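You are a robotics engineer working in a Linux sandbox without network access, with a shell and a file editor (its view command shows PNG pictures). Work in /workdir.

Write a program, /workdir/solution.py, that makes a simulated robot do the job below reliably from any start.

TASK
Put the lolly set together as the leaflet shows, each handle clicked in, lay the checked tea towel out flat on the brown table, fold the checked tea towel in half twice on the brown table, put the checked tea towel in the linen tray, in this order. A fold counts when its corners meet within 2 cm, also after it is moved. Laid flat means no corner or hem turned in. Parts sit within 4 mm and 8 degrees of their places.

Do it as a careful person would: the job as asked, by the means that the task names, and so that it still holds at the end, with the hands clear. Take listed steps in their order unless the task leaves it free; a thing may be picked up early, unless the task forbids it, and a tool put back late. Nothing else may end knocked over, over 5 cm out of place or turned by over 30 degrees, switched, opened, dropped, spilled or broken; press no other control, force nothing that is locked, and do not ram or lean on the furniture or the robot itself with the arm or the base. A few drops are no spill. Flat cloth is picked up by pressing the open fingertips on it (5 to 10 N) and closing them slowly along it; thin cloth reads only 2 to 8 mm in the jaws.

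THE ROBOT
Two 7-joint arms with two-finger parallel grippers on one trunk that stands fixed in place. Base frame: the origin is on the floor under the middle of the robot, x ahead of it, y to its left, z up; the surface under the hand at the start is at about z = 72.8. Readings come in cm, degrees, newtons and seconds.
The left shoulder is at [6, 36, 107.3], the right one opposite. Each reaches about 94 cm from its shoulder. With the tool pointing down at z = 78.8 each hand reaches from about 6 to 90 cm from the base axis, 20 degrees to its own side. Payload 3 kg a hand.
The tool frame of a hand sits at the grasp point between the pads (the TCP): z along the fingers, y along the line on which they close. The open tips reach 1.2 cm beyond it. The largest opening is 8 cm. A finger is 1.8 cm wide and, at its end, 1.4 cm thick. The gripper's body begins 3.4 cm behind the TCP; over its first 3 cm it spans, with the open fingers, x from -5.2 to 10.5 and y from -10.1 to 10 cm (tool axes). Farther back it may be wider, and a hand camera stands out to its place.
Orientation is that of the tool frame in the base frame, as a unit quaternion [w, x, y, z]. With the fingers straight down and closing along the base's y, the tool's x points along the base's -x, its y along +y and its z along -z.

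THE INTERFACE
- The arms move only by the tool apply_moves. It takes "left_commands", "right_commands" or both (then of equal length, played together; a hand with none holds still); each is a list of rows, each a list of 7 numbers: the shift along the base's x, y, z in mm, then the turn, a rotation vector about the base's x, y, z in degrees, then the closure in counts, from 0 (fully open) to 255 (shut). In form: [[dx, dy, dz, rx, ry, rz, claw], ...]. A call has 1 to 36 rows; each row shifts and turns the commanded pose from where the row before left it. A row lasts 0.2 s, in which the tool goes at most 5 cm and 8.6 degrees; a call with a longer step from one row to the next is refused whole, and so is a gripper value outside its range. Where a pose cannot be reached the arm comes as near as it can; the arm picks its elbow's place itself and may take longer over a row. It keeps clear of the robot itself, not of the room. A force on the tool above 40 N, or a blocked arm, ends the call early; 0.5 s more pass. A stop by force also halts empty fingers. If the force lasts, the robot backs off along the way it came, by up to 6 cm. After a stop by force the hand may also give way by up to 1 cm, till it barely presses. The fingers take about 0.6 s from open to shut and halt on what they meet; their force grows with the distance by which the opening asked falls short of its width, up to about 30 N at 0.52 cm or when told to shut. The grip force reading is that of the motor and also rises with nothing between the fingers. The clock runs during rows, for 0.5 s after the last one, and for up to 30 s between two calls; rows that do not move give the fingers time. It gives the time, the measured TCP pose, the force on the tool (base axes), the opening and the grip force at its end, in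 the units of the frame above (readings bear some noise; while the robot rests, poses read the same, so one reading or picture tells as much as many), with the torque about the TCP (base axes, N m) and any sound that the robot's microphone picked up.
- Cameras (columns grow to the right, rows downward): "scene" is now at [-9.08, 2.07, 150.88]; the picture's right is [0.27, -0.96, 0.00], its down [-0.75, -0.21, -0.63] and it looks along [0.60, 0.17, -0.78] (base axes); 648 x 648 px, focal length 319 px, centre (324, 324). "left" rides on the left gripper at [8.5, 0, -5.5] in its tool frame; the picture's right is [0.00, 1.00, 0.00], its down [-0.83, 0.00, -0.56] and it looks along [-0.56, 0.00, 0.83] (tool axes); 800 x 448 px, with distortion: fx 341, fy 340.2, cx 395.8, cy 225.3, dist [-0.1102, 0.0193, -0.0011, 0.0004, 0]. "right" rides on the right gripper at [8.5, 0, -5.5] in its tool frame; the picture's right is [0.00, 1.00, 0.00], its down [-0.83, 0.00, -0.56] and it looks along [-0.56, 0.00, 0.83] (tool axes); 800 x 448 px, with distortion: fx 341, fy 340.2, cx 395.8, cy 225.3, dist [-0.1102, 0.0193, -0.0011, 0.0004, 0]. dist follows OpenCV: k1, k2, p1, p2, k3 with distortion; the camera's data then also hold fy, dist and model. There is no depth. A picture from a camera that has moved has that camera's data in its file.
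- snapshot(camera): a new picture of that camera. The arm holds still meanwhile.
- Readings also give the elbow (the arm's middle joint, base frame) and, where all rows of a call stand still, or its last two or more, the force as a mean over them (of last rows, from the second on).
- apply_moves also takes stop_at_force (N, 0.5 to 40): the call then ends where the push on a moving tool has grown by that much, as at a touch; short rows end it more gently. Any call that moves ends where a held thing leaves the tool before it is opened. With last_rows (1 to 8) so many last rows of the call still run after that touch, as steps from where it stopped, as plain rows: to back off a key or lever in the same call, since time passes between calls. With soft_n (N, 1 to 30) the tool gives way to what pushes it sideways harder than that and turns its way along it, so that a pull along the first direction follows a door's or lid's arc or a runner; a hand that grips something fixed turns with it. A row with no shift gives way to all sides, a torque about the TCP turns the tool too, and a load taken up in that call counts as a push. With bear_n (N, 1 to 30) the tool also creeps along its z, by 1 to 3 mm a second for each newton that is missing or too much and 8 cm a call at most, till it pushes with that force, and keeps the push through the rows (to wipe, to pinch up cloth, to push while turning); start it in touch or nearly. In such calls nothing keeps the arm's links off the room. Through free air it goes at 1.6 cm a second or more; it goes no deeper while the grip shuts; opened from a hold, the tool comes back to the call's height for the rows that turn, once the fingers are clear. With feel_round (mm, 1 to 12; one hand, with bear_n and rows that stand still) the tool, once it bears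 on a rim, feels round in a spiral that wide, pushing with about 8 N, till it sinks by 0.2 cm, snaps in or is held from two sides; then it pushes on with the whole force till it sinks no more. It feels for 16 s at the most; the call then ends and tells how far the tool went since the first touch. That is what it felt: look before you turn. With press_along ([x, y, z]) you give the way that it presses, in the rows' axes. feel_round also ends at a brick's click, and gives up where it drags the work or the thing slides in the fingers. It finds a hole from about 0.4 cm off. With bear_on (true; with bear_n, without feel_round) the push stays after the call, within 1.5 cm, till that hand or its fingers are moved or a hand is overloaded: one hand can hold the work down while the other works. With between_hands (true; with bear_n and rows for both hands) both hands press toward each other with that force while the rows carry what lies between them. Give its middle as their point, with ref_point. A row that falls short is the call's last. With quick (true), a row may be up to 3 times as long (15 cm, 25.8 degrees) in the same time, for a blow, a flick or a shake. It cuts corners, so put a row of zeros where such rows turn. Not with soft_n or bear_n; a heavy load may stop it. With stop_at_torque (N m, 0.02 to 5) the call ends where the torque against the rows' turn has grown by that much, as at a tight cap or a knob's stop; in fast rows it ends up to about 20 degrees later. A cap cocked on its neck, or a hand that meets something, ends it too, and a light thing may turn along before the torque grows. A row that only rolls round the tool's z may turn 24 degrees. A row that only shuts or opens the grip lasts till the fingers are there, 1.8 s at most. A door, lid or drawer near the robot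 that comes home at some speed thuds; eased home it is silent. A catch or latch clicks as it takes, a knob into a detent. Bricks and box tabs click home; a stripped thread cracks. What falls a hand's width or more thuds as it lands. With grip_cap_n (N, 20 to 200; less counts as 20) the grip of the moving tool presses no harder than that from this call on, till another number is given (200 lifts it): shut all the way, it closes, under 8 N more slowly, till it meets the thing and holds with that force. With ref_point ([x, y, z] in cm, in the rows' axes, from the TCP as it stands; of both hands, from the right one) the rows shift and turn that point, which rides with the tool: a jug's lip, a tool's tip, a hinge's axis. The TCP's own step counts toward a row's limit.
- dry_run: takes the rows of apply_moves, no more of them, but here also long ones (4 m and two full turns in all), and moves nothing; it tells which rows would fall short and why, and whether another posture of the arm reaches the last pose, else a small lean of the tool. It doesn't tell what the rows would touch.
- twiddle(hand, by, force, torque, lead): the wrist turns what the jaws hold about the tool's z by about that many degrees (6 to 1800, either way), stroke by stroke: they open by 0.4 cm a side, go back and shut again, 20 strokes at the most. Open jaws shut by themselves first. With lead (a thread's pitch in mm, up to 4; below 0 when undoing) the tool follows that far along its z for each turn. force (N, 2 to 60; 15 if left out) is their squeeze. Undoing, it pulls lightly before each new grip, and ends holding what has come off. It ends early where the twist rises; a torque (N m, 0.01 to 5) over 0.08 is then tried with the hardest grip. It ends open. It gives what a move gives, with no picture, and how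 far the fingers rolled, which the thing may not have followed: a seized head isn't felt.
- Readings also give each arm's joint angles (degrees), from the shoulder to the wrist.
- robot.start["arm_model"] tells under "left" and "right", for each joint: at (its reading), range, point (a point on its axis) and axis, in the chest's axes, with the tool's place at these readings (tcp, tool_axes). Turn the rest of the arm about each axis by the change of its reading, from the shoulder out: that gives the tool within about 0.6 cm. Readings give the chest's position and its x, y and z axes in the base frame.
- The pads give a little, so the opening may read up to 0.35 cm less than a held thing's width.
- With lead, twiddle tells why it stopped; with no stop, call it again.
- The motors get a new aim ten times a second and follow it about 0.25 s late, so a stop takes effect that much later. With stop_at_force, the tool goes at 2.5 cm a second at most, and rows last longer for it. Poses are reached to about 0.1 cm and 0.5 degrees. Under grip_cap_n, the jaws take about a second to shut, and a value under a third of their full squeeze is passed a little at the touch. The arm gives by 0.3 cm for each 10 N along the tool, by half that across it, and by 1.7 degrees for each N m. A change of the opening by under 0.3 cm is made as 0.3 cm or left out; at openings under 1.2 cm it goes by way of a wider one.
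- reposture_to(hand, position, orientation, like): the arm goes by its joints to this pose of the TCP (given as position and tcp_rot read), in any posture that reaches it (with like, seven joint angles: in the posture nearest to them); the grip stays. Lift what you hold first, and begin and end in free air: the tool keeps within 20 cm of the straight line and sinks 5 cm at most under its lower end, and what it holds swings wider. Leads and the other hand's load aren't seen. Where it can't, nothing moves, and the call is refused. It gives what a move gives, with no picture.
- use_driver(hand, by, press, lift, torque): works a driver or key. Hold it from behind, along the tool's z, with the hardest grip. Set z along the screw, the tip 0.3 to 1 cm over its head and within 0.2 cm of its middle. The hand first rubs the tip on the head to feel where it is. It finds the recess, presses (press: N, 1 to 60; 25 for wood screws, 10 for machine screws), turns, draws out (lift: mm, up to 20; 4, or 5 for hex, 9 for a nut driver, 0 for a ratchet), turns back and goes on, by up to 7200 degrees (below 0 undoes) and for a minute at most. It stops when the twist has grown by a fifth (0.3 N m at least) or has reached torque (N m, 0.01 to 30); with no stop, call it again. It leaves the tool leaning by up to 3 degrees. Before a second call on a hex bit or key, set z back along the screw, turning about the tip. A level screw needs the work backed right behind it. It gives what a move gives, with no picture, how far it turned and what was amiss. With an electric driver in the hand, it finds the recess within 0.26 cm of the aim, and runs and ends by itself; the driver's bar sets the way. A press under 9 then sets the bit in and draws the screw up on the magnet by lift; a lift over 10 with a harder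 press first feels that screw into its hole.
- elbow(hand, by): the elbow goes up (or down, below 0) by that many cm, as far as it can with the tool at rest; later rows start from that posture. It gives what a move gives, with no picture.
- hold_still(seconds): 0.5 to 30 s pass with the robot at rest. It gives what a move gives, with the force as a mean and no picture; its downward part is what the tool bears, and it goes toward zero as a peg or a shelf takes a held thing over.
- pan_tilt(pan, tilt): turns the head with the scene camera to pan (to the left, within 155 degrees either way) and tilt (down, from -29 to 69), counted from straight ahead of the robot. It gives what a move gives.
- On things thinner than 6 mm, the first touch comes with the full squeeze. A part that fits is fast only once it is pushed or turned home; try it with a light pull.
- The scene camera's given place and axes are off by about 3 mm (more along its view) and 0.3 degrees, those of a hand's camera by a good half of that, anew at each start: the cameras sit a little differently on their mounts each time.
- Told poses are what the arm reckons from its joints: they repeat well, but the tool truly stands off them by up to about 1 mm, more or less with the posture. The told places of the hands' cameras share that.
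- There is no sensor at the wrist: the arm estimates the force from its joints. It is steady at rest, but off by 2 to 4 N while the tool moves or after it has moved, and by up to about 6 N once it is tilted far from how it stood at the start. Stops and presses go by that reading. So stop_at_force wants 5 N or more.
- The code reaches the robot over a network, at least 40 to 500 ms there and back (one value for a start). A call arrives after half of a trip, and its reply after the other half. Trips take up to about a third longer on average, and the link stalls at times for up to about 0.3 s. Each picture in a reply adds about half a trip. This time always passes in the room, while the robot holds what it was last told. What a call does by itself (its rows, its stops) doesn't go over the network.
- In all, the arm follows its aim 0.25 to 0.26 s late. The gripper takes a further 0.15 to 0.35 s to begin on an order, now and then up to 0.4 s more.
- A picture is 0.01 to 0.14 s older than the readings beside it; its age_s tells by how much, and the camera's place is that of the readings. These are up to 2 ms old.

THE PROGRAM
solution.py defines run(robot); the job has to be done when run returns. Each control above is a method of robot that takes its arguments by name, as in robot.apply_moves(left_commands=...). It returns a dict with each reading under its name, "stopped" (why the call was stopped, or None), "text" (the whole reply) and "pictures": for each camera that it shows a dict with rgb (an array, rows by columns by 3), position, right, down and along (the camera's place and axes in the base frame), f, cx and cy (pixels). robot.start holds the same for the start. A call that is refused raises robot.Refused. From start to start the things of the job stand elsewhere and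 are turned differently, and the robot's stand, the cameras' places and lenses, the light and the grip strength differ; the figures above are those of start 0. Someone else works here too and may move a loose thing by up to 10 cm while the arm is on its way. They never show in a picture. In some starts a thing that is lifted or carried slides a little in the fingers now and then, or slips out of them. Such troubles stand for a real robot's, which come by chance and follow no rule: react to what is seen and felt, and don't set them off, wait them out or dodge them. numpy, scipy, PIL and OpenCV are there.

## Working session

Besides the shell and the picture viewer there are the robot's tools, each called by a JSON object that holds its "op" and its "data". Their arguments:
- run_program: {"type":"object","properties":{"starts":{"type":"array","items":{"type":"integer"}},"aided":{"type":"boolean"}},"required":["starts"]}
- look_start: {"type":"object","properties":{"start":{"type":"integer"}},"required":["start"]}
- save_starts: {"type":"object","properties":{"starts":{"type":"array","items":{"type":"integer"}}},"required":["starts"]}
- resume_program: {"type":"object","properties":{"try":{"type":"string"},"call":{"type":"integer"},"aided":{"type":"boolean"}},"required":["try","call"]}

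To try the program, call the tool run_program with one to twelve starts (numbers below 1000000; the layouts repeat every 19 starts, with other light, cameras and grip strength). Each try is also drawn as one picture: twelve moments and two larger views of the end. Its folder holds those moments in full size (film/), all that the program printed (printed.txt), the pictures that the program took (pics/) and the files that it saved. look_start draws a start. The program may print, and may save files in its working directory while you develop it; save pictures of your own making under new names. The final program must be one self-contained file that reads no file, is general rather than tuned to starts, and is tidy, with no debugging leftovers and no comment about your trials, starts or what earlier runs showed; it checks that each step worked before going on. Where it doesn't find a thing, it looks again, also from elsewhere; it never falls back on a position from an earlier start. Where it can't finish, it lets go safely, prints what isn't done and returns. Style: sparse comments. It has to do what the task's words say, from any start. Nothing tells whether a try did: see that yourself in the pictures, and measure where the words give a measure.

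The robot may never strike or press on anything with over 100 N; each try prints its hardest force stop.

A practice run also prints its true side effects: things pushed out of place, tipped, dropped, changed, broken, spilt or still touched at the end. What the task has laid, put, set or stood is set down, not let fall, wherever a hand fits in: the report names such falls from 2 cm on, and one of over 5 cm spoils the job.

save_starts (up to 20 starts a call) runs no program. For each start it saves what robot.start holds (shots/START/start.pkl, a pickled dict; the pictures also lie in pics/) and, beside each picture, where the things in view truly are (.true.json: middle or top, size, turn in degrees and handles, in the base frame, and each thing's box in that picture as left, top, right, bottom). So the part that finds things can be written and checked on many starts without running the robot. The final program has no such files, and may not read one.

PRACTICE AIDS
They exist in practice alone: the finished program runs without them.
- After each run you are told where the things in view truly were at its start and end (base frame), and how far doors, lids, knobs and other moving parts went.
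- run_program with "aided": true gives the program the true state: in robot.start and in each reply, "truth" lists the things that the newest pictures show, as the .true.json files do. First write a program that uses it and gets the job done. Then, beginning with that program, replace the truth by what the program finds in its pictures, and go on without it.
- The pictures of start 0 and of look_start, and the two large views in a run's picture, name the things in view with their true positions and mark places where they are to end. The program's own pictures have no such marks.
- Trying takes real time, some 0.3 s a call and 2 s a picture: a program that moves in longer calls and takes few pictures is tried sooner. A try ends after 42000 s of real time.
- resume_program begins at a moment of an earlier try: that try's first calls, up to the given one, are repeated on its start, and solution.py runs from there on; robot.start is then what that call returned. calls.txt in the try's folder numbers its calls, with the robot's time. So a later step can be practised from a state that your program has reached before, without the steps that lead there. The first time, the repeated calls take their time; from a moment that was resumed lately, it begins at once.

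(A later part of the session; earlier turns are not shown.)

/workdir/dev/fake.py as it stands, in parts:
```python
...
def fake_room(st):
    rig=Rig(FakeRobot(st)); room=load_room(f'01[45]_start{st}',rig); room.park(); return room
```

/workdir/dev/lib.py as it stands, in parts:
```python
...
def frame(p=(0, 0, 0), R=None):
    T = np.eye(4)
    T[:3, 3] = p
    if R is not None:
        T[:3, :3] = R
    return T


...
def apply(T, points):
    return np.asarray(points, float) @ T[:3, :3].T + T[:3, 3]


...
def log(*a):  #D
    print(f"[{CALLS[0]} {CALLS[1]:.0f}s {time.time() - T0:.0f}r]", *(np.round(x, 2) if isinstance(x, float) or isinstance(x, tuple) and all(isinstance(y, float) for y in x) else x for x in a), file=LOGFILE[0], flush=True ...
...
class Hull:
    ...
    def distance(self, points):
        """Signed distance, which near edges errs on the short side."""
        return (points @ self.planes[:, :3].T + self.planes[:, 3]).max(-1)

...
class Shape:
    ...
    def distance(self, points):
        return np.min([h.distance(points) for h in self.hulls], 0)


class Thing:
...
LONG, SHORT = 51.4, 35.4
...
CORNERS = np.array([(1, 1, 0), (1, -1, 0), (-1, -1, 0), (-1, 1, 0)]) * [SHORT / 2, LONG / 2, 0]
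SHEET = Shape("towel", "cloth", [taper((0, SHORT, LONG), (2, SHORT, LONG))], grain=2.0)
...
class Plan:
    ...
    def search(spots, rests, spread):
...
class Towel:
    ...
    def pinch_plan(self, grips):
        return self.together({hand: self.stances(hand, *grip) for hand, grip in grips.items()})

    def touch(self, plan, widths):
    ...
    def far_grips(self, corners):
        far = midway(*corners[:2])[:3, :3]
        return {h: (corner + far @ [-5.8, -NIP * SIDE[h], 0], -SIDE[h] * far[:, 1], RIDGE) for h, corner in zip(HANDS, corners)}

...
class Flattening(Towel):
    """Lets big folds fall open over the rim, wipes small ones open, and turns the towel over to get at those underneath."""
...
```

View /workdir/dev/a.png

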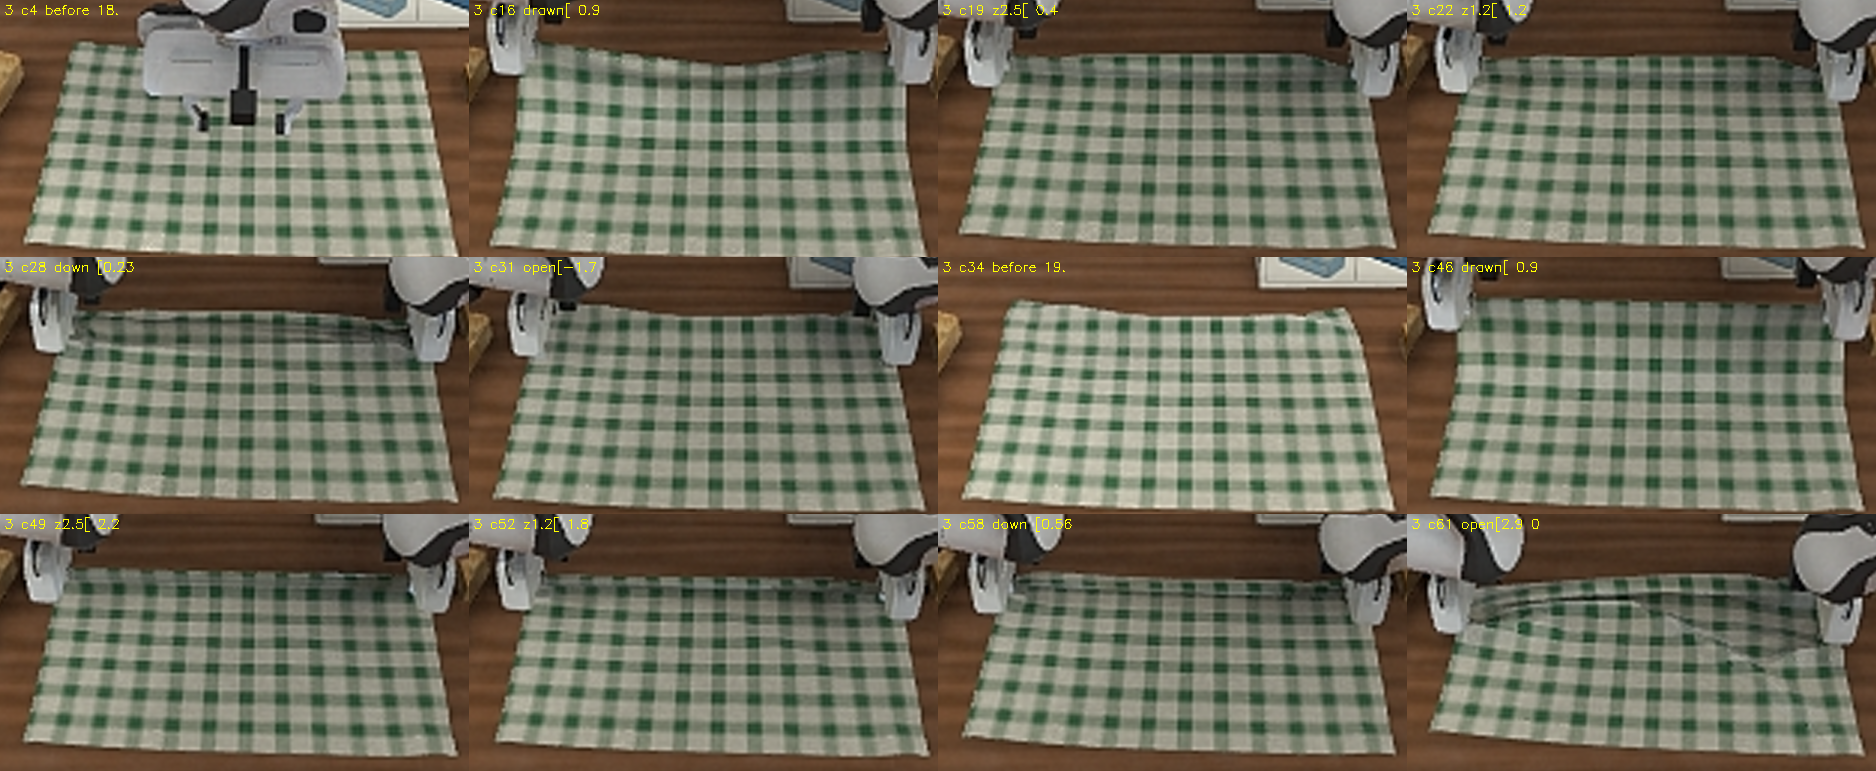

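```bash
cd /workdir/dev; cat > m28.py <<'E'
from fk2 import *
for st in range(19):
    room=fake_room(st); S=Flattening(room); sh=Thing(SHEET,S.site@frame((S.near+SHORT/2)*X))
    print(st,len(room.loose),round(min(sh.distance(t.skin).min() for t in room.loose+[room.stand]),1),round(S.near-S.edge,1),round(S.pinch_plan(S.far_grips(apply(sh.pose,CORNERS)))[0],1),end=' | ')
E
python3 m28.py; cat xe.py | head -30; grep -h -E "taut|stretch" ../runs/106*/log.txt | sed 's/.*\] *//' | tr '\n' ';'
```

```text
0 7 0.2 -0.7 0.0 | 1 7 -1.0 0.8 1.3 | 2 7 -0.9 6.8 0.0 | 3 7 -1.0 -0.7 inf | 4 7 -1.0 -0.7 inf | 5 7 -0.8 -0.7 inf | 6 7 -1.0 -0.7 1.0 | 7 7 -0.9 3.1 1.1 | 8 7 -1.0 -0.7 inf | 9 7 -1.0 -0.7 inf | 10 7 -0.9 -0.7 0.0 | 11 7 -1.0 -0.7 inf | 12 7 -1.0 -0.7 inf | 13 7 -1.0 -0.7 inf | 14 7 -1.0 -0.7 inf | 15 7 -1.0 -0.7 inf | 16 7 -1.0 3.0 1.1 | 17 7 -1.0 1.2 0.0 | 18 7 -1.0 -0.7 inf | 
class Edge(Towel):
    def rim(self, ahead, left, height=0.0, pitch=0.0):
        return self.table_front @ frame((ahead, left, height), rot(Y, pitch))

    @property
    def table_front(self):
        return self.room.table.pose

    def slide(self, presses, way):
        """Presses the fingertips on the towel and takes it along through a list of poses, the first being where it lies."""
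        room, rig = self.room, self.rig
        room.travel({h: shifted(tool, 5 * Z) for h, tool in presses.items()})
        for hand, tool in presses.items():
            rig.move(hand, shifted(tool, 1.0 * Z), speed=0.5, settle=0, stop_at_force=7)
            rig.probe(hand, shifted(tool, -0.6 * Z), 0.16, 6)
            log("press", hand, rig.place(hand) - tool[:3, 3], rig.force(hand))
        stopped = rig.move_both({h: [pose @ inverse(way[0]) @ rig.pose(h) for pose in way[1:]] for h in presses}, speed=1.0, turn=4.0, smooth=2, bear_n=4, press_along=[0, 0, -1])
        log("slid", stopped, *[rig.force(h) for h in presses], extra(rig))
        room.go({h: shifted(rig.pose(h), 8 * Z) for h in presses}, speed=2.0)

    def hold(self, hand, half, phi=65, depth=1.6):
        return aim((depth, SIDE[hand] * (half - 1.8), 0), heading(-SIDE[hand] * phi), heading(-SIDE[hand] * (phi + 90)))

    def hem_move(self, *hems, **options):
        stopped = self.rig.move_both({h: [hem @ self.holds[h] for hem in hems] for h in HANDS}, **options)
        self.room.check(stopped, {h: hems[-1] @ self.holds[h] for h in HANDS})

    def feel_rim(self, left):
        room, rig = self.room, self.rig
stretch 42 57.31 3.84 False;taut 44.56 5.73;stretch 42 57.45 0.65 False;taut 48.98 2.67;stretch 33.41 57.02 5.21 False;taut 43.73 30.72;stretch 42 57.42 -0.72 False;taut 48.79 1.98;stretch 42 57.33 2.2 False;taut 42.91 11.03;stretch 42 57.26 2.68 False;taut 48.87 2.02;stretch 42 57.33 1.37 False;taut 43.74 4.93;stretch 42 57.47 0.03 False;taut 48.96 0.46;stretch 42 57.43 0.33 False;taut 48.23 0.37;stretch 42 54.34 6.3 True;stretch 42 57.47 1.78 False;taut 48.91 3.62;stretch 42 57.34 3.05 False;taut 43.41 20.14;stretch 42 57.42 0.83 False;taut 43.34 8.28;stretch 42 57.38 0.03 False;taut 48.91 2.56;stretch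 42 57.36 -0.07 False;taut 48.23 -0.7;stretch 42 57.36 0.35 False;taut 48.71 2.01;stretch 42 57.41 0.85 False;taut 48.98 0.03;stretch 40.63 49.55 3.76 True;stretch 39.55 49.32 4.65 True;stretch 42 48.99 4.54 True;stretch 36.45 48.07 5.76 True;stretch 42 51.29 5.29 True;stretch 42 50.93 3.86 True;stretch 42 57.32 2.89 False;taut 43.55 6.45;
```

```bash
cd /workdir/dev; python3 - <<'E'
import glob,re
for f in sorted(glob.glob('../runs/106*/log.txt')+glob.glob('../runs/099*/log.txt')):
    L=open(f).read().splitlines()
    for i,l in enumerate(L):
        if ' taut ' in l:
            p=[x for x in L[:i] if '] pinch' in x][-1]; c=[x for x in L[:i] if '] corner' in x][-1]; s=[x for x in L[i:] if 'SHEET' in x][:1]
            print(f[8:-8][:3],f[17:-8],l.split('taut')[1],'|',re.sub(r'.*pinch|touch.*lean','',p),'S' if 'SPIKE' in L[i-2] else '',re.search(r'\] (-?\d+ angle \d+)',c)[1],'|',s and s[0].split('| ')[1][:-4])
E
```

```text
099 10  48.97 1.19 |  right w [6.8]  [(0, 0)] [0.19]  30 angle 100 | 15.4,-27.4,0.4 -19.1,-24.6,0.6 -17.4,25.5,1.2 16.8,24.4,0.0 0.97
099 10  48.21 0.39 |  right w [6.6]  [(0, 0)] [0.19]  29 angle 95 | 14.5,-27.1,0.4 -19.9,-24.5,1.0 -19.7,22.6,0.0 13.7,24.7,0.0 0.91
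099 11  46.19 5.79 |  right w [6.6]  [(0, 0)] [0.2]  21 angle 94 | 12.2,15.2,0.1 -18.0,20.7,1.0 -16.4,-22.9,0.6 11.7,-20.9,0.1 0.78
099 12  48.56 4.8 |  right w [6.6]  [(0, 0)] [0.2]  3 angle 95 | -21.0,-23.3,0.6 13.6,-25.8,0.1 15.5,25.8,0.1 -19.3,25.3,0.1 0.96
099 13  48.88 4.12 |  right w [7.]  [(0, 0)] [0.18]  17 angle 99 | -16.6,-24.6,0.7 18.2,-24.9,-0.0 16.4,26.8,-0.0 -18.0,25.0,0.5 0.97
099 14  47.54 4.83 |  right w [7.]  [(0, 0)] [0.2]  0 angle 99 | -20.2,-23.2,1.0 14.6,-24.4,0.0 15.8,27.1,0.0 -19.5,26.8,0.0 0.97
099 15  48.37 5.98 |  right w [7.2]  [(0, 0)] [0.26] S 9 angle 102 | -19.5,-24.7,0.7 13.9,-24.1,0.1 12.0,27.5,0.1 -20.5,25.0,0.1 0.92
099 3  48.3 1.12 |  left w [6.8]  [(0, 0)] [0.2]  -4 angle 98 | 14.9,25.9,-0.0 -20.5,24.5,0.1 -21.2,-23.7,1.1 13.4,-25.9,0.1 0.96
099 3  48.21 2.4 |  right w [6.4]  [(0, 0)] [0.24] S 19 angle 94 | 15.6,24.9,0.2 -19.1,24.5,-0.0 -20.7,-24.2,0.5 13.3,-26.6,0.6 0.95
099 5  48.82 3.13 |  left w [6.8]  [(0, 0)] [0.15]  -27 angle 99 | 13.7,25.2,0.9 -21.0,23.9,0.3 -20.9,-24.4,0.1 11.3,-25.8,0.0 0.91
099 5  48.98 0.64 |  right w [6.4]  [(0, 0)] [0.18] S 1 angle 96 | 10.6,22.4,-0.1 -19.6,25.4,-0.1 -20.8,-24.0,-0.1 11.7,-23.0,-0.1 0.9
099 6  48.25 1.16 |  left w [6.8]  [(24, 0)] [0.22]  -8 angle 97 | -14.8,-24.3,0.4 3.7,-29.3,0.1 14.7,20.7,0.1 -19.3,22.5,0.1 0.82
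099 9  48.5 4.44 |  right w [6.6]  [(12, 0)] [0.2]  14 angle 97 | -19.1,-23.7,1.2 11.6,-24.3,0.1 10.9,27.2,0.1 -19.3,25.1,0.1 0.88
106 1  44.56 5.73 |  left w [6.6]  [(0, 0)] [0.2]  -15 angle 98 | 13.5,23.8,0.6 -21.3,21.5,0.2 -19.6,-18.5,0.2 11.5,-27.4,0.2 0.9
106 1  48.98 2.67 |  left w [6.8]  [(0, 0)] [0.2]  -21 angle 98 | 13.0,26.8,0.4 -19.2,24.2,0.2 -20.3,-25.5,1.5 12.1,-24.4,1.8 0.95
106 18  43.73 30.72 |  left w [6.8]  [(0, 0)] [0.19]  -12 angle 99 | -17.2,-15.1,-0.0 4.9,-14.6,-0.0 15.4,18.9,-0.0 -19.9,18.4,0.5 0.73
106 18  48.79 1.98 |  right w [7.4]  [(12, 0)] [0.22]  6 angle 104 | -21.2,-24.3,0.9 13.3,-26.4,-0.0 15.1,25.2,-0.0 -20.3,24.6,0.5 0.96
106 19  42.91 11.03 |  left w [6.6]  [(0, 0)] [0.19]  2 angle 97 | -19.7,-15.7,0.0 5.6,-20.2,2.1 13.8,20.5,0.0 -20.7,20.1,-1.5 0.79
106 19  48.87 2.02 |  left w [6.4]  [(12, 0)] [0.19]  -8 angle 95 | -20.2,-25.9,1.2 5.3,-27.9,1.4 12.9,22.7,0.0 -20.8,24.4,-2.1 0.87
106 2  43.74 4.93 |  left w [6.4]  [(0, 0)] [0.19] S -4 angle 96 | -19.5,-19.1,0.3 6.3,-27.3,0.0 15.9,20.2,0.0 -19.8,21.8,0.2 0.85
106 28  48.96 0.46 |  right w [6.8]  [(12, 0)] [0.22]  13 angle 98 | -18.4,-25.4,0.3 15.7,-25.7,0.1 15.2,26.0,0.1 -19.4,24.8,0.6 0.98
106 28  48.23 0.37 |  left w [6.8]  [(0, 0)] [0.19] S -21 angle 97 | -18.5,-25.2,0.5 15.1,-25.0,0.1 13.1,25.7,0.1 -19.6,24.2,0.9 0.93
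106 29  48.91 3.62 |  right w [6.6]  [(0, 0)] [0.25]  26 angle 98 | 13.4,-24.9,0.0 -21.5,-24.5,0.0 -22.7,25.6,1.0 11.6,26.8,0.0 0.97
106 30  43.41 20.14 |  right w [6.6]  [(0, 0)] [0.23]  17 angle 95 | 12.4,21.3,0.0 -20.5,19.5,2.3 -20.6,-19.5,-0.1 14.6,-21.3,0.9 0.82
106 35  43.34 8.28 |  left w [7.]  [(0, 0)] [0.22]  -12 angle 99 | -21.4,-18.0,-0.0 1.5,-24.5,-0.0 9.9,23.1,-0.0 -21.5,21.1,-0.0 0.77
106 35  48.91 2.56 |  right w [7.]  [(0, 0)] [0.22]  6 angle 99 | -22.6,-24.3,0.1 12.2,-24.5,0.1 12.1,26.8,-0.0 -20.3,22.8,-0.0 0.96
106 4  48.23 -0.7 |  left w [6.8]  [(0, 0)] [0.16] S -28 angle 99 | -14.6,-22.9,0.1 3.8,-26.8,3.7 14.7,20.8,0.6 -20.4,24.9,0.3 0.9
106 4  48.71 2.01 |  right w [6.6]  [(0, 0)] [0.18] S -0 angle 98 | -19.2,-25.2,0.4 13.1,-22.9,0.1 14.9,26.7,0.1 -19.9,24.8,0.1 0.97
106 7  48.98 0.03 |  right w [6.8]  [(0, 0)] [0.19]  9 angle 97 | -21.0,-24.0,0.8 13.7,-24.8,0.0 9.0,24.8,0.0 -21.5,25.1,0.7 0.95
106 8  43.55 6.45 |  left w [6.6]  [(0, 0)] [0.2]  -16 angle 97 | -20.0,-19.9,0.1 4.6,-18.5,0.4 9.0,22.1,0.1 -21.3,21.2,0.8 0.85
```

```bash
cd /workdir && wc -l src/*.py && cat src/33_flat.py
```

```text
   280 src/00_core.py
    44 src/01_dev.py
   138 src/05_rig.py
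   169 src/10_vision.py
    83 src/12_models.py
    90 src/14_fit.py
   208 src/16_world.py
   294 src/18_room.py
    86 src/20_grasps.py
   438 src/22_lolly.py
   104 src/30_cloth.py
   385 src/32_towel.py
   113 src/33_flat.py
   103 src/34_fold.py
   181 src/35_rim.py
    45 src/36_stow.py
    55 src/90_run.py
     7 src/95_dev.py
  2823 total
class Flattening(Towel):
    """Lets big folds fall open over the rim, wipes small ones open, and turns the towel over to get at those underneath."""

    ROLL_ROOM = 20

    def flatten(self):
        self.inspect()
        for step, cure in enumerate((self.iron, self.brush, self.iron, self.brush, self.turn_over, self.iron, self.brush, self.iron)):
            if not self.strokes and self.slack < 0.7 + 0.12 * step:
                return self.corners
            if self.strokes or cure == self.iron:
                cure()
                self.inspect()
        if self.lacks.max() > 1.6 or self.share < 0.93:
            raise Failure("the towel does not come to lie flat")
        return self.corners

    def inspect(self):
        """Notes where the corners should be, how much each lacks of its tip, how slack the hems lie and which strokes they need."""
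        outline = self.overview()
        pose, length, width = outline.sheet()
        corners, rim = apply(pose, np.sign(CORNERS) * [width / 2, length / 2, 0]), cKDTree(outline.points)
        inwards = inwards_of(corners)
        ends = outline.points[np.argmin(outline.points @ inwards.T, axis=0)]
        self.corners = np.array([outline.square(*corner) for corner in zip(ends, inwards)])
        self.lacks, self.share, self.slack = ((ends - self.corners) * inwards).sum(1), outline.area / (LONG * SHORT), np.inf
        true(self, f"SHEET {self.share:.2f} {length:.1f} {width:.1f} lacks {self.lacks} sides {sides_of(self.corners)} at {apply(inverse(self.site), pose[:3, 3])[:2]} {gap(pose, self.site)[1]:.0f} |", None)  #D
        if self.share < 0.6 or gap(pose, self.site)[1] > 30:
            raise Failure("the towel has not opened out")
        if self.share > 0.85:
            with contextlib.suppress(Failure):
                self.corners, self.lacks = self.measure(self.corners)
                self.slack = np.abs(sides_of(self.corners) - [LONG, SHORT] * 2).max()
        self.strokes = [(corner + (2 * lack + 4) * inward, corner - 1.5 * inward)
                        for corner, inward, lack in zip(self.corners, inwards, self.lacks) if lack > 0.7]
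        for first, last in zip(ends, np.roll(ends, -1, 0)):
            hem, inward = np.linspace(first, last, 20)[2:-2], unit(np.cross(last - first, Z))
            dents, nearest = rim.query(hem)
            dents *= ~outline.covers(hem) & outline.sure[nearest]
            if dents.max() > 1.8:
                log("   hem", apply(inverse(self.site), hem[dents.argmax()]), dents.max())  #D
                self.strokes.append((hem[dents.argmax()] + (2 * dents.max() + 4) * inward, hem[dents.argmax()] - 2 * inward))

    def presses(self, hand, spot, *motions):
        """Stances for pressing the shut fingers on a spot."""
        found = [stance for turn in (0, 45, 90, 135) for stance in self.stances(hand, spot, heading(turn), 0.0, *motions)[:3]]
        return sorted(found, key=lambda stance: stance.cost)

    def iron(self):
        """Hangs the towel from a ridge along its far hem, draws it over the rim onto the site and spreads the ridge out again."""
        rig, back = self.rig, -self.way(1, 0)
        if not self.pinch_sides(self.far_grips(self.corners), -midway(*self.corners[:2])[:3, 0]):
            return
        end, half = self.near + SHORT - 5.8 - RIDGE / 2, LONG / 2 - NIP
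        self.carry(self.ridge(half - 0.3, (0, 16), (self.edge + 6, 33), (self.edge - 3, 35)), speed=2.5, smooth=3, settle=7)
        true(self, f"HUNG {rig.force('left')} {rig.force('right')}")  #D
        self.carry(self.ridge(half - 0.3, (self.edge - 3, 22), (self.edge + 14, 10), (end, 5)), speed=2.0, smooth=3)
        _, plan = self.together({h: [s for s in self.stances(h, self.at(end, SIDE[h] * half), self.way(0, -SIDE[h]), 0.0, frame(-3.7 * back))
                                     if s.turn == self.held[h]] for h in HANDS})
        if not plan:
            log("NO TOUCHDOWN")  #D
            self.carry(self.ridge(half, (end, 0.6)))
            self.release(HANDS)
            return
        rig.move_both({h: shifted(heeled(s.tool, back), 1.5 * Z) for h, s in plan.items()}, speed=1.0, turn=5.0)
        for hand in HANDS:
            rig.probe(hand, shifted(rig.pose(hand), -2.1 * Z), 0.16, 6)
        true(self, f"DOWN {[round(rig.place(h)[2] - s.tool[2, 3], 2) for h, s in plan.items()]}")  #D
        self.held.clear()
        self.work_on_cloth(HANDS, RIDGE + 1.5, back)
        rig.move_both({h: shifted(rig.pose(h), 0.4 * self.way(0, SIDE[h])) for h in HANDS}, speed=0.2, settle=2)
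        self.lift_off()

    def ridge(self, half, *stops):
        return {h: [(self.at(ahead, SIDE[h] * half, height), self.way(0, -SIDE[h])) for ahead, height in stops] for h in HANDS}

    def pin(self, hands):
        self.rig.move_both({hand: shifted(self.rig.pose(hand), -0.25 * Z) for hand in hands}, settle=2)

    def brush(self):
        """Pins the towel with one hand and runs the other's fingertips lightly along each stroke."""
        rig, cloth = self.rig, Hull([*(self.corners - 9 * Z), *(self.corners + 9 * Z)])
        for start, end in self.strokes:
            options, wipes = [], {hand: self.presses(hand, start, frame(end - start)) for hand in HANDS}
            for turn, length in itertools.product((0, 20, -20, 40, -40), (22, 28)):
                spot = start + length * rot(Z, turn) @ unit(start - end)
                for hand in HANDS if cloth.distance(spot) < -2 and min([o[0] for o in options], default=9) > 1 + abs(turn) / 20 else ():
                    cost, plan = self.together({hand: wipes[hand], OTHER[hand]: self.presses(OTHER[hand], spot)})
                    options.append((cost + abs(turn) / 20, plan, hand))
            _, plan, hand = min(options, key=lambda option: option[0], default=[None] * 3)
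            log("WIPE", hand, apply(inverse(self.site), end)[:2], np.array([o[0] for o in options]), plan and [round(angle_between(s.tool[:3, 2], -Z)) for s in plan.values()])  #D
            with contextlib.suppress(Failure):
                self.touch(plan, [0.0, 0.0])
                self.pin([OTHER[hand]])
                tool = shifted(rig.pose(hand), 0.08 * Z)
                rig.move(hand, [tool, tool, shifted(tool, end - start)], speed=0.7)
                log("   wiped", round(tool[2, 3] - plan[hand].tool[2, 3], 2), rig.force(OTHER[hand]))  #D
                self.lift_off()

    def turn_over(self):
        """Lifts the towel by two ridges along its far hem and lays it down again from behind."""
        far, halves = midway(*self.corners[:2]), sides_of(self.corners)[0] / 2 - [3, 5, 7]
        grips = {half: {h: (apply(far, [-7, SIDE[h] * half, 0]), -SIDE[h] * far[:3, 1], 5.5) for h in HANDS} for half in halves}
        half = min(halves, key=lambda half: self.pinch_plan(grips[half])[0] - half / 2)
        log("FLIP", half)  #D
        if not self.pinch_sides(grips[half]):
            return
        for stops in ((-2, 12), (-12, 33), (18, 35), (22, 31)), ((14, 25), (self.near + 10, 5), (self.near + 5, 0.6)):
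            self.carry({h: [(self.at(ahead, SIDE[h] * (half - 0.2), height), self.way(0, -SIDE[h])) for ahead, height in stops]
                        for h in HANDS}, speed=2.5, smooth=3, settle=7)
        self.release(HANDS, 3.0)
```

```bash
cd /workdir && cat src/32_towel.py
```

```text
# ---------------------------------------------------------------- handling the towel

class Stance:
    """How a hand stands on the towel to pinch up a ridge."""

    def __init__(self, cost, tool, joints, turn):
        self.cost, self.tool, self.joints, self.turn = cost, tool, joints, turn


def heeled(tool, way):
    """The tool tipped by a degree, so that its rear finger stands lower."""
    return frame(tool[:3, 3], Rotation.from_rotvec(np.cross(way, Z), degrees=True).as_matrix() @ tool[:3, :3])


class Towel:
    """Moves of the hands on the towel, about a clear site on the table.

    A grip is a spot, the way that the pinched ridge runs from it and the opening of the jaws.
    """

    ROLL_ROOM = 80

    def __init__(self, room):
        self.room, self.rig, self.held = room, room.rig, room.pinched
        self.site = room.towel_site()
        self.edge = -(inverse(room.table.pose) @ self.site)[0, 3]
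        self.centre = float(np.clip(-self.site[1, 3], -8, 8))

    def near(self):
        """How far ahead the near hem is to lie, so that the hands still get at the far one."""
        nears = np.linspace(self.edge - 0.7, max(self.edge + 3, -2 - SHORT / 2), 5)
        return min(nears, key=lambda near: self.pinch_plan(self.far_grips(apply(self.site, CORNERS + (near + SHORT / 2 + 1.5) * X)))[0] - near / 4)

    def at(self, ahead, left, height=0.0):
        return apply(self.site, [ahead, left, height])

    def way(self, ahead, left, up=0.0):
        return self.site[:3, :3] @ unit([ahead, left, up])

    def tips(self, hand):
        return backed(self.rig.pose(hand), -TIP)[:3, 3]

    def overview(self):
        self.room.park()
        for turn in (0, 25, -25):
            self.rig.turn_head(bearing(self.at(9, 0)) + turn, 50)
            picture = self.rig.look("scene")
            self.room.heap = find_heap(picture, self.room.table)
            with contextlib.suppress(Failure):
                return Outline(self.room, picture)
        raise Failure("the towel is not on the table")

    def close_view(self, hand, target, inward, distance, height=0.2):
        stances = self.stances(hand, target + 2 * inward, inward, 6.0)
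        yaw = bearing(inward) + (stances[0].turn if stances else 0)
        pictures = self.room.look_at(hand, target + 0.2 * distance * heading(yaw), distance, [yaw], lean=-18)
        if not pictures:
            raise Failure(f"the {hand} camera cannot be brought over the towel")
        return Outline(self.room, pictures[0], height)

    def stances(self, hand, spot, ridge, width, *motions):
        room, arm, options = self.room, self.rig.arms[hand], list(itertools.product((0, 180), (0, 12, -12, 24, -24, 35, -35)))
        tools = [backed(down(spot, bearing(ridge) + turn, lean), TIP) for turn, lean in options]
        tools = [shifted(tool, (room.z - fingers(tool, width)[0].lowest) * Z) for tool in tools]
        joints, slack = arm.solve(tools)
        for motion in (*motions, *(frame(6 * Z) @ motion for motion in (np.eye(4), *motions[-1:]))):
            slack = np.minimum(slack, arm.solve(motion @ tools, joints)[1])
        points, found = room.obstacles(), []
        for (turn, lean), tool, q, spare in zip(options, tools, joints, slack):
            if spare > 4:
                parts = [part for motion in (np.eye(4), *motions) for part in hand_parts(motion @ tool, width)]
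                free = min(clearance(parts, points), room.arm_room(hand, q, points), parts[-1].lowest - room.z - 1)
                cost = abs(lean) / 40 + turn / 900 + max(20 - spare, 0) / 20 + max(self.ROLL_ROOM - arm.roll_room(q), 0) / 50
                found.append(Stance(cost + tightness(free, 1.0), tool, q, turn))
        return sorted((s for s in found if s.cost < np.inf), key=lambda s: s.cost)

    def together(self, choices):
        """The cost of the stances, one for each hand, that go together best, and those stances."""
        best = np.inf, None
        for stances in itertools.product(*choices.values()):
            cost, plan = sum(s.cost for s in stances), dict(zip(choices, stances))
            if cost < best[0]:
                cost += tightness(self.room.room_between({h: plan[h].joints if h in plan else self.rig.joints(h) for h in HANDS}), 4.0)
                best = min(best, (cost, plan), key=lambda b: b[0])
        return best

    def pinch_plan(self, grips):
        return self.together({hand: self.stances(hand, *grip) for hand, grip in grips.items()})

    def touch(self, plan, widths):
        room, rig = self.room, self.rig
        if not plan:
            raise Failure("the hands cannot get at the towel")
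        rig.asked.update(zip(plan, widths))
        room.travel({h: shifted(s.tool, 5 * Z) for h, s in plan.items()}, {h: s.joints for h, s in plan.items()})
        rig.move_both({h: shifted(s.tool, 1.3 * Z) for h, s in plan.items()}, speed=0.5, settle=0, stop_at_force=7)
        for hand, stance in plan.items():
            rig.probe(hand, shifted(stance.tool, -0.6 * Z), 0.16, 6)

    def pinch(self, grips, way=np.zeros(3)):
        """Pinches up ridges; with a way, only the rear fingers bear on the cloth and move, so that none can slip unnoticed."""
        rig, (_, plan) = self.rig, self.pinch_plan(grips)
        for stance in (plan or {}).values():
            stance.tool = heeled(stance.tool, way)
        self.touch(plan, [grip[2] for grip in grips.values()])
        touched = np.array([rig.place(h)[2] - s.tool[2, 3] for h, s in plan.items()])  #D
        self.work_on_cloth(plan, 0.0, way)
        rig.move_both({hand: shifted(rig.pose(hand), 0.8 * Z) for hand in plan})
        log("pinch", *plan, "w", np.array([g[2] for g in grips.values()]), "touch", touched, "lean", [(round(angle_between(s.tool[:3, 2], -Z)), s.turn) for s in plan.values()], [rig.opening(h) for h in plan])  #D
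        self.held.update({hand: stance.turn for hand, stance in plan.items()})
        self.check_holds()

    def pinch_sides(self, grips, way=np.zeros(3)):
        """Pinches the flat towel with both hands; if either gets no thin ridge, it is smoothed out again."""
        try:
            self.pinch(grips, way)
        except Failure:
            if max(self.tips(hand)[2] for hand in HANDS) > self.room.z + 2:
                raise
        if len(self.held) == 2 and max(map(self.rig.opening, HANDS)) < 0.9:
            return True
        log("MISSED")  #D
        self.held.clear()
        self.rig.move_both({hand: shifted(self.rig.pose(hand), -0.7 * Z) for hand in HANDS}, speed=0.3)
        self.work_on_cloth(HANDS, RIDGE + 1, way)
        self.lift_off()
        return False

    def work_on_cloth(self, hands, width, way):
        """Brings the jaws slowly to an opening while they bear on the cloth; the arms go a row behind them."""
        rig, rows = self.rig, {hand: [] for hand in hands}
        count = int(2 * max(abs(rig.asked[hand] - width) for hand in hands)) + 2
        for hand in hands:
            widths = np.pad(np.linspace(rig.asked[hand], width, count), (4, 2), "edge")
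            for step, rig.asked[hand] in zip(np.diff(widths), widths[2:]):
                rows[hand].append(rig.row(hand, -step / 2 * way))
        if rig.send(rows, bear_n=6, press_along=[0, 0, -1]):
            log("   SPIKE", rig.state["stopped"][:80])  #D
            rig.grip(hands, width)

    def check_holds(self):
        lost = [hand for hand in self.held if self.rig.opening(hand) < 0.06]
        for hand in lost:
            del self.held[hand]
        if lost:
            self.rig.grip(lost, 3.0)
            raise Failure(f"the towel is not in the {lost[0]} hand")

    def holds(self, hand, point, ridge, last):
        """Stances that bring the fingertips to a point, those first in which the tool leans and turns least."""
        room, arm = self.room, self.rig.arms[hand]
        wished = down(point, bearing(ridge), 90 - angle_between(ridge, Z)) @ frame(R=rot(Z, last.turn))
        hinge = np.cross(point - arm.shoulder, Z)
        turns = np.array(list(itertools.product((0, 12, 25, 40, 55, 70, -15, -30, -45), (0, 25, -25, 55, -55, 95, -95, 140, -140))))
        tools = [backed(frame(point, rot(hinge, tilt) @ rot(Z, spin) @ wished[:3, :3]), TIP) for tilt, spin in turns]
        tools = [shifted(t, max(0.0, point[2] - min(f.lowest for f in fingers(t, 1.0))) * Z) for t in tools]
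        joints, slack = arm.solve(tools, last.joints)
        if (slack > 3).mean() < 0.2:
            joints, slack = arm.solve(tools)
        costs = np.abs(turns) @ [1, 1.2] + 2 * np.maximum(16 - slack, 0) + np.maximum(np.abs(joints - last.joints).max(1) - 110, 0)
        points = room.obstacles()
        for k in np.argsort(costs):
            parts = hand_parts(tools[k], 1.0)
            if slack[k] > 3 and min(clearance(parts, points), room.arm_room(hand, joints[k], points), parts[-1].lowest - room.z) > 0.3:
                yield Stance(costs[k] / 40, tools[k], joints[k], last.turn)

    def track(self, ways, plan):
        """Costs and stances along ways, whose stops are points for the fingertips with the way that the pinched ridge is to run."""
        for stops in zip(*ways.values()):
            cost, plan = self.together({h: itertools.islice(self.holds(h, *stop, plan[h]), 9) for h, stop in zip(ways, stops)})
            if plan is None:
                raise Failure("the arms cannot take the towel where it should go")
            yield cost, plan

    def carry(self, ways, speed=3.0, smooth=6, **options):
        track = list(self.track(ways, {h: Stance(0, self.rig.pose(h), self.rig.joints(h), self.held[h]) for h in ways}))
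        goals = {hand: [plan[hand].tool for _, plan in track] for hand in ways}
        stopped = self.rig.move_both(goals, speed=speed, smooth=smooth, **options)
        self.check_holds()
        if not (stopped and options):
            self.room.check(stopped, {})
            self.room.go({hand: poses[-1] for hand, poses in goals.items() if not self.rig.is_at(hand, poses[-1])})

    def release(self, hands, width=6.0):
        hands = list(hands)
        self.rig.grip(hands, width, wait=3)
        for hand in hands:
            self.held.pop(hand, None)
        self.room.go({hand: shifted(backed(self.rig.pose(hand), 2), 4 * Z) for hand in hands}, speed=1.5)

    def lift_off(self):
        self.rig.move_both({hand: shifted(self.rig.pose(hand), 5 * Z) for hand in HANDS}, speed=1.5)

    def put_down(self):
        """Lowers onto the table whatever the hands still hold of the towel."""
        for ahead in (4, 0, 8):
            with contextlib.suppress(Failure):
                self.check_holds()
                if self.held:
                    lefts = {h: -8 + 9 * SIDE[h] * (len(self.held) - 1) for h in self.held}
                    self.room.park(set(HANDS) - set(self.held))
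                    self.carry({h: [(self.at(ahead, left, height), self.way(0, -SIDE[h]))
                                    for height in (max(self.tips(h)[2] - self.room.z, 38), 4)] for h, left in lefts.items()}, speed=2.0)
                break
        self.release(self.held) if self.held else None

    def far_grips(self, corners):
        far = midway(*corners[:2])[:3, :3]
        return {h: (corner + far @ [-5.8, -NIP * SIDE[h], 0], -SIDE[h] * far[:, 1], RIDGE) for h, corner in zip(HANDS, corners)}

    def middle_grips(self, corners, width, depth):
        """Both ways to give the hands the middles of two opposite sides."""
        ends = (corners[::2] + corners[1::2]) / 2
        line = unit(ends[1] - ends[0])
        grips = [(ends[0] + depth * line, line, width), (ends[1] - depth * line, -line, width)]
        return [dict(zip(HANDS, order)) for order in (grips, grips[::-1])]

    def measure(self, corners, height=0.2):
        """Looks closely at the corners, two with each hand; returns where they are and how much each lacks of its tip."""
        self.room.park()
        grips = min(self.middle_grips(corners, 6.0, 0.0), key=lambda g: self.pinch_plan(g)[0])
        found, lacks, inwards = corners.copy(), np.zeros(4), inwards_of(corners)
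        for hand, (middle, line, _) in grips.items():
            self.room.park([OTHER[hand]])
            outline = self.close_view(hand, middle, line, 0.55 * norm(corners[0] - corners[1]), height)
            for k in np.argsort(norm(corners - middle))[:2]:
                found[k] = outline.square(outline.corner_like(corners[k], inwards[k], 6.0).tip, inwards[k])
                lacks[k] = -outline.reach(found[k], inwards[k])
        true(self, f"measured {' '.join('%.1f,%.1f' % tuple(p[:2]) for p in apply(inverse(self.site), found))} sides {sides_of(found)} lacks {lacks} |")  #D
        return found, lacks


class Spreading(Towel):
    """Lets gravity find the corners, then lays the towel down by one long edge."""

    @property
    def apart(self):
        return norm(self.tips("left") - self.tips("right"))

    @property
    def pull(self):
        return (self.rig.force("right") - self.rig.force("left")) @ self.way(0, 1) / 2

    def spread(self):
        """Returns the corners of the towel once it lies flat."""
        for attempt in range(5):
            if attempt >= PAR["spreads"]: break  #D
            try:
                outline = self.overview()
                if attempt or outline.area < 0.85 * LONG * SHORT:
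                    self.unfold(outline)
                    self.lay_out()
                return Flattening(self.room).flatten()
            except Failure as trouble:
                true(self, f"TROUBLE {trouble}")  #D
                self.put_down()
        raise Failure("the towel does not come to lie flat")

    def take_corner(self, hand, tip, inward, within):
        for depth in (1.6, 2.0, 2.6):
            outline = self.close_view(hand, tip, inward, 18 + within)
            corner = outline.corner_like(tip, inward, within)
            true(self, f"corner {hand} {apply(inverse(self.site), corner.tip)[:2]} {bearing(corner.inward):.0f} angle {corner.angle:.0f} off {norm(corner.tip - tip):.1f} |", None)  #D
            spot, width = outline.span(corner, depth)
            others = set(self.held)
            try:
                return self.pinch({hand: (spot, corner.inward, min(width + 1.2, OPEN))})
            except Failure:
                if set(self.held) != others:
                    raise
                tip, inward = corner.tip, corner.inward
                self.room.go({hand: self.room.raised(self.rig.pose(hand), 7)})
        raise Failure(f"the {hand} hand gets no hold of the towel")

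    def unfold(self, outline):
        hand = self.take_any(outline)
        for _ in range(7):
            length = self.take_lowest(hand)
            hand = OTHER[hand]
            if length > 44 and self.stretch() > DIAGONAL - 7:
                hand = self.show_flaps()
                self.release([hand])
                self.take_corner(hand, self.at(self.edge + 5, self.centre / 2 + 10.5 * SIDE[hand]), self.way(1, 0), 9.0)
                return
        raise Failure("the towel does not come open")

    def take_any(self, outline):
        plans = [(self.pinch_plan({hand: (c.tip + 2 * c.inward, c.inward, OPEN)})[0] + abs(c.angle - 80) / 60, hand, c)
                 for c in outline.corners(150) for hand in HANDS]
        for _, hand, corner in sorted(plans, key=lambda plan: plan[0])[:3]:
            with contextlib.suppress(Failure):
                self.room.park([OTHER[hand]])
                self.take_corner(hand, corner.tip, corner.inward, 7.0)
                return hand
        raise Failure("no corner of the towel can be taken")

    def take_lowest(self, hand):
        """Hangs the towel from one hand, trails its lowest corner on the table and takes that with the other.

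        Returns how long the towel hung down.
        """
        other, side = OTHER[hand], SIDE[hand]
        inward = self.way(0, -side)
        if other in self.held:
            self.carry({h: [(self.at(0, self.centre + 14 * SIDE[h], 20 if h == hand else 10), self.way(0, -SIDE[h]))] for h in HANDS})
            self.release([other])
        self.room.park([other])
        feet = [self.at(0, self.centre + side * left) for left in range(-14, 12, 2)]
        foot = next((f for f in feet if self.rig.arms[hand].span(f) < 80), feet[-1])
        self.carry({hand: [(at_height(self.rig.place(hand), self.room.z + 36), inward), (foot + (DIAGONAL + 3) * Z, inward)]})
        length = self.hanging_length(hand)
        true(self, f"hang {length:.1f} |", None)  #D
        self.carry({hand: [(foot - way * inward + max(length + height, 14) * Z, inward)
                           for way, height in ((0, 1), (28, -13), (42, -24))]}, speed=2.2)
        rim = Outline(self.room, self.rig.look("scene")).points
        self.take_corner(other, rim[np.argmax(rim @ inward)], -inward, 8.0)
        return length

    def hanging_length(self, hand):
        picture, top = self.rig.look("scene"), self.rig.place(hand)
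        try:
            rim = Outline(self.room, picture).points
        except Failure:
            return DIAGONAL / 2
        heights = picture.on_plane(picture.project(rim), top, unit(at_height(top - picture.eye, 0)))[:, 2]
        return float(np.clip(top[2] - TIP - heights.min(), DIAGONAL / 2, DIAGONAL - 1))

    def diagonal(self, *stops):
        return {h: [(self.at(ahead, self.centre / 2 + SIDE[h] * half, height), self.way(0, -SIDE[h])) for ahead, half, height in stops]
                for h in HANDS}

    def stretch(self):
        """Pulls the towel taut between the hands; returns their distance."""
        half = min(self.apart / 2, 21)
        self.carry(self.diagonal((0, half - 2, 28), (13, half, 37)))
        for _ in range(3):
            self.carry(self.diagonal((13, DIAGONAL / 2 - 2.5, 35)), stop_at_force=9)
            if not self.rig.state["stopped"] or self.pull > 2.5:
                break
        log("stretch", 2 * half, self.apart, self.pull, bool(self.rig.state["stopped"]))  #D
        return self.apart

    def show_flaps(self):
        """Draws the free corners of the diagonally held towel over the table's rim; returns the hand next to the upper one."""
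        self.carry(self.diagonal((self.edge - 6, 27.5, 35)), speed=2.0)
        self.rig.rest(1.5)
        self.carry(self.diagonal((self.edge - 6, 27.5, 20)), speed=2.0, smooth=2)
        self.carry(self.diagonal((self.edge + 25, 27, 13), (self.edge + 31, 25.5, 7)), speed=2.0, smooth=3)
        return self.upper_flap(Outline(self.room, self.rig.look("scene")))

    def upper_flap(self, outline):
        """Tells the upper flap by the slant of the stripes beyond the notch between the two free corners."""
        lanes = np.array([[self.at(self.edge + ahead, self.centre / 2 + left) for ahead in range(1, 25)] for left in range(-18, 19)])
        starts = np.cumprod(~outline.covers(lanes[:, :-1]), axis=1).sum(1)
        k = np.argmax(starts - np.maximum(np.minimum.accumulate(starts), np.minimum.accumulate(starts[::-1])[::-1])
                      - np.abs(np.arange(-18, 19)) / 8)
        notch = lanes[k, starts[k]]
        slant = wrap(outline.weave(notch + 7 * self.way(1, 0), 7) - bearing(self.way(1, 0)), 90)
        true(self, f"flaps {slant:.0f} |", None)  #D
        return "right" if slant < 0 else "left"

    def long_edge(self, *stops):
        return {h: [(self.at(ahead, SIDE[h] * (LONG / 2 - slack), height), self.way(1, -SIDE[h])) for ahead, slack, height in stops]
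                for h in HANDS}

    def lay_out(self):
        """Hangs the towel from its long edge and draws it onto the site from behind."""
        self.carry(self.long_edge((-3, 6, 25), (18, 4, SHORT + 3)))
        slack = self.tauten()
        self.carry(self.long_edge((22, slack, SHORT + 0.5)), smooth=2)
        self.rig.rest(1.0)
        self.carry(self.long_edge((14, slack, SHORT - 5), (self.near + 5, slack, 5), (self.near, slack + 0.3, 0.6)), speed=3.0, smooth=3)
        self.release(HANDS)

    def tauten(self):
        """Draws the held long edge straight without stretching it; returns how far each hand is to stay inside its end."""
        for _ in range(int((LONG - 2.4 - self.apart) / 0.8)):
            self.rig.move_both({h: shifted(self.rig.pose(h), 0.4 * self.way(0, SIDE[h])) for h in HANDS}, settle=2)
            if self.pull > 4.5:
                break
        log("   taut", self.apart, self.pull)  #D
        return (LONG - self.apart) / 2 + max(self.pull - 1.5, 0) / 8
```

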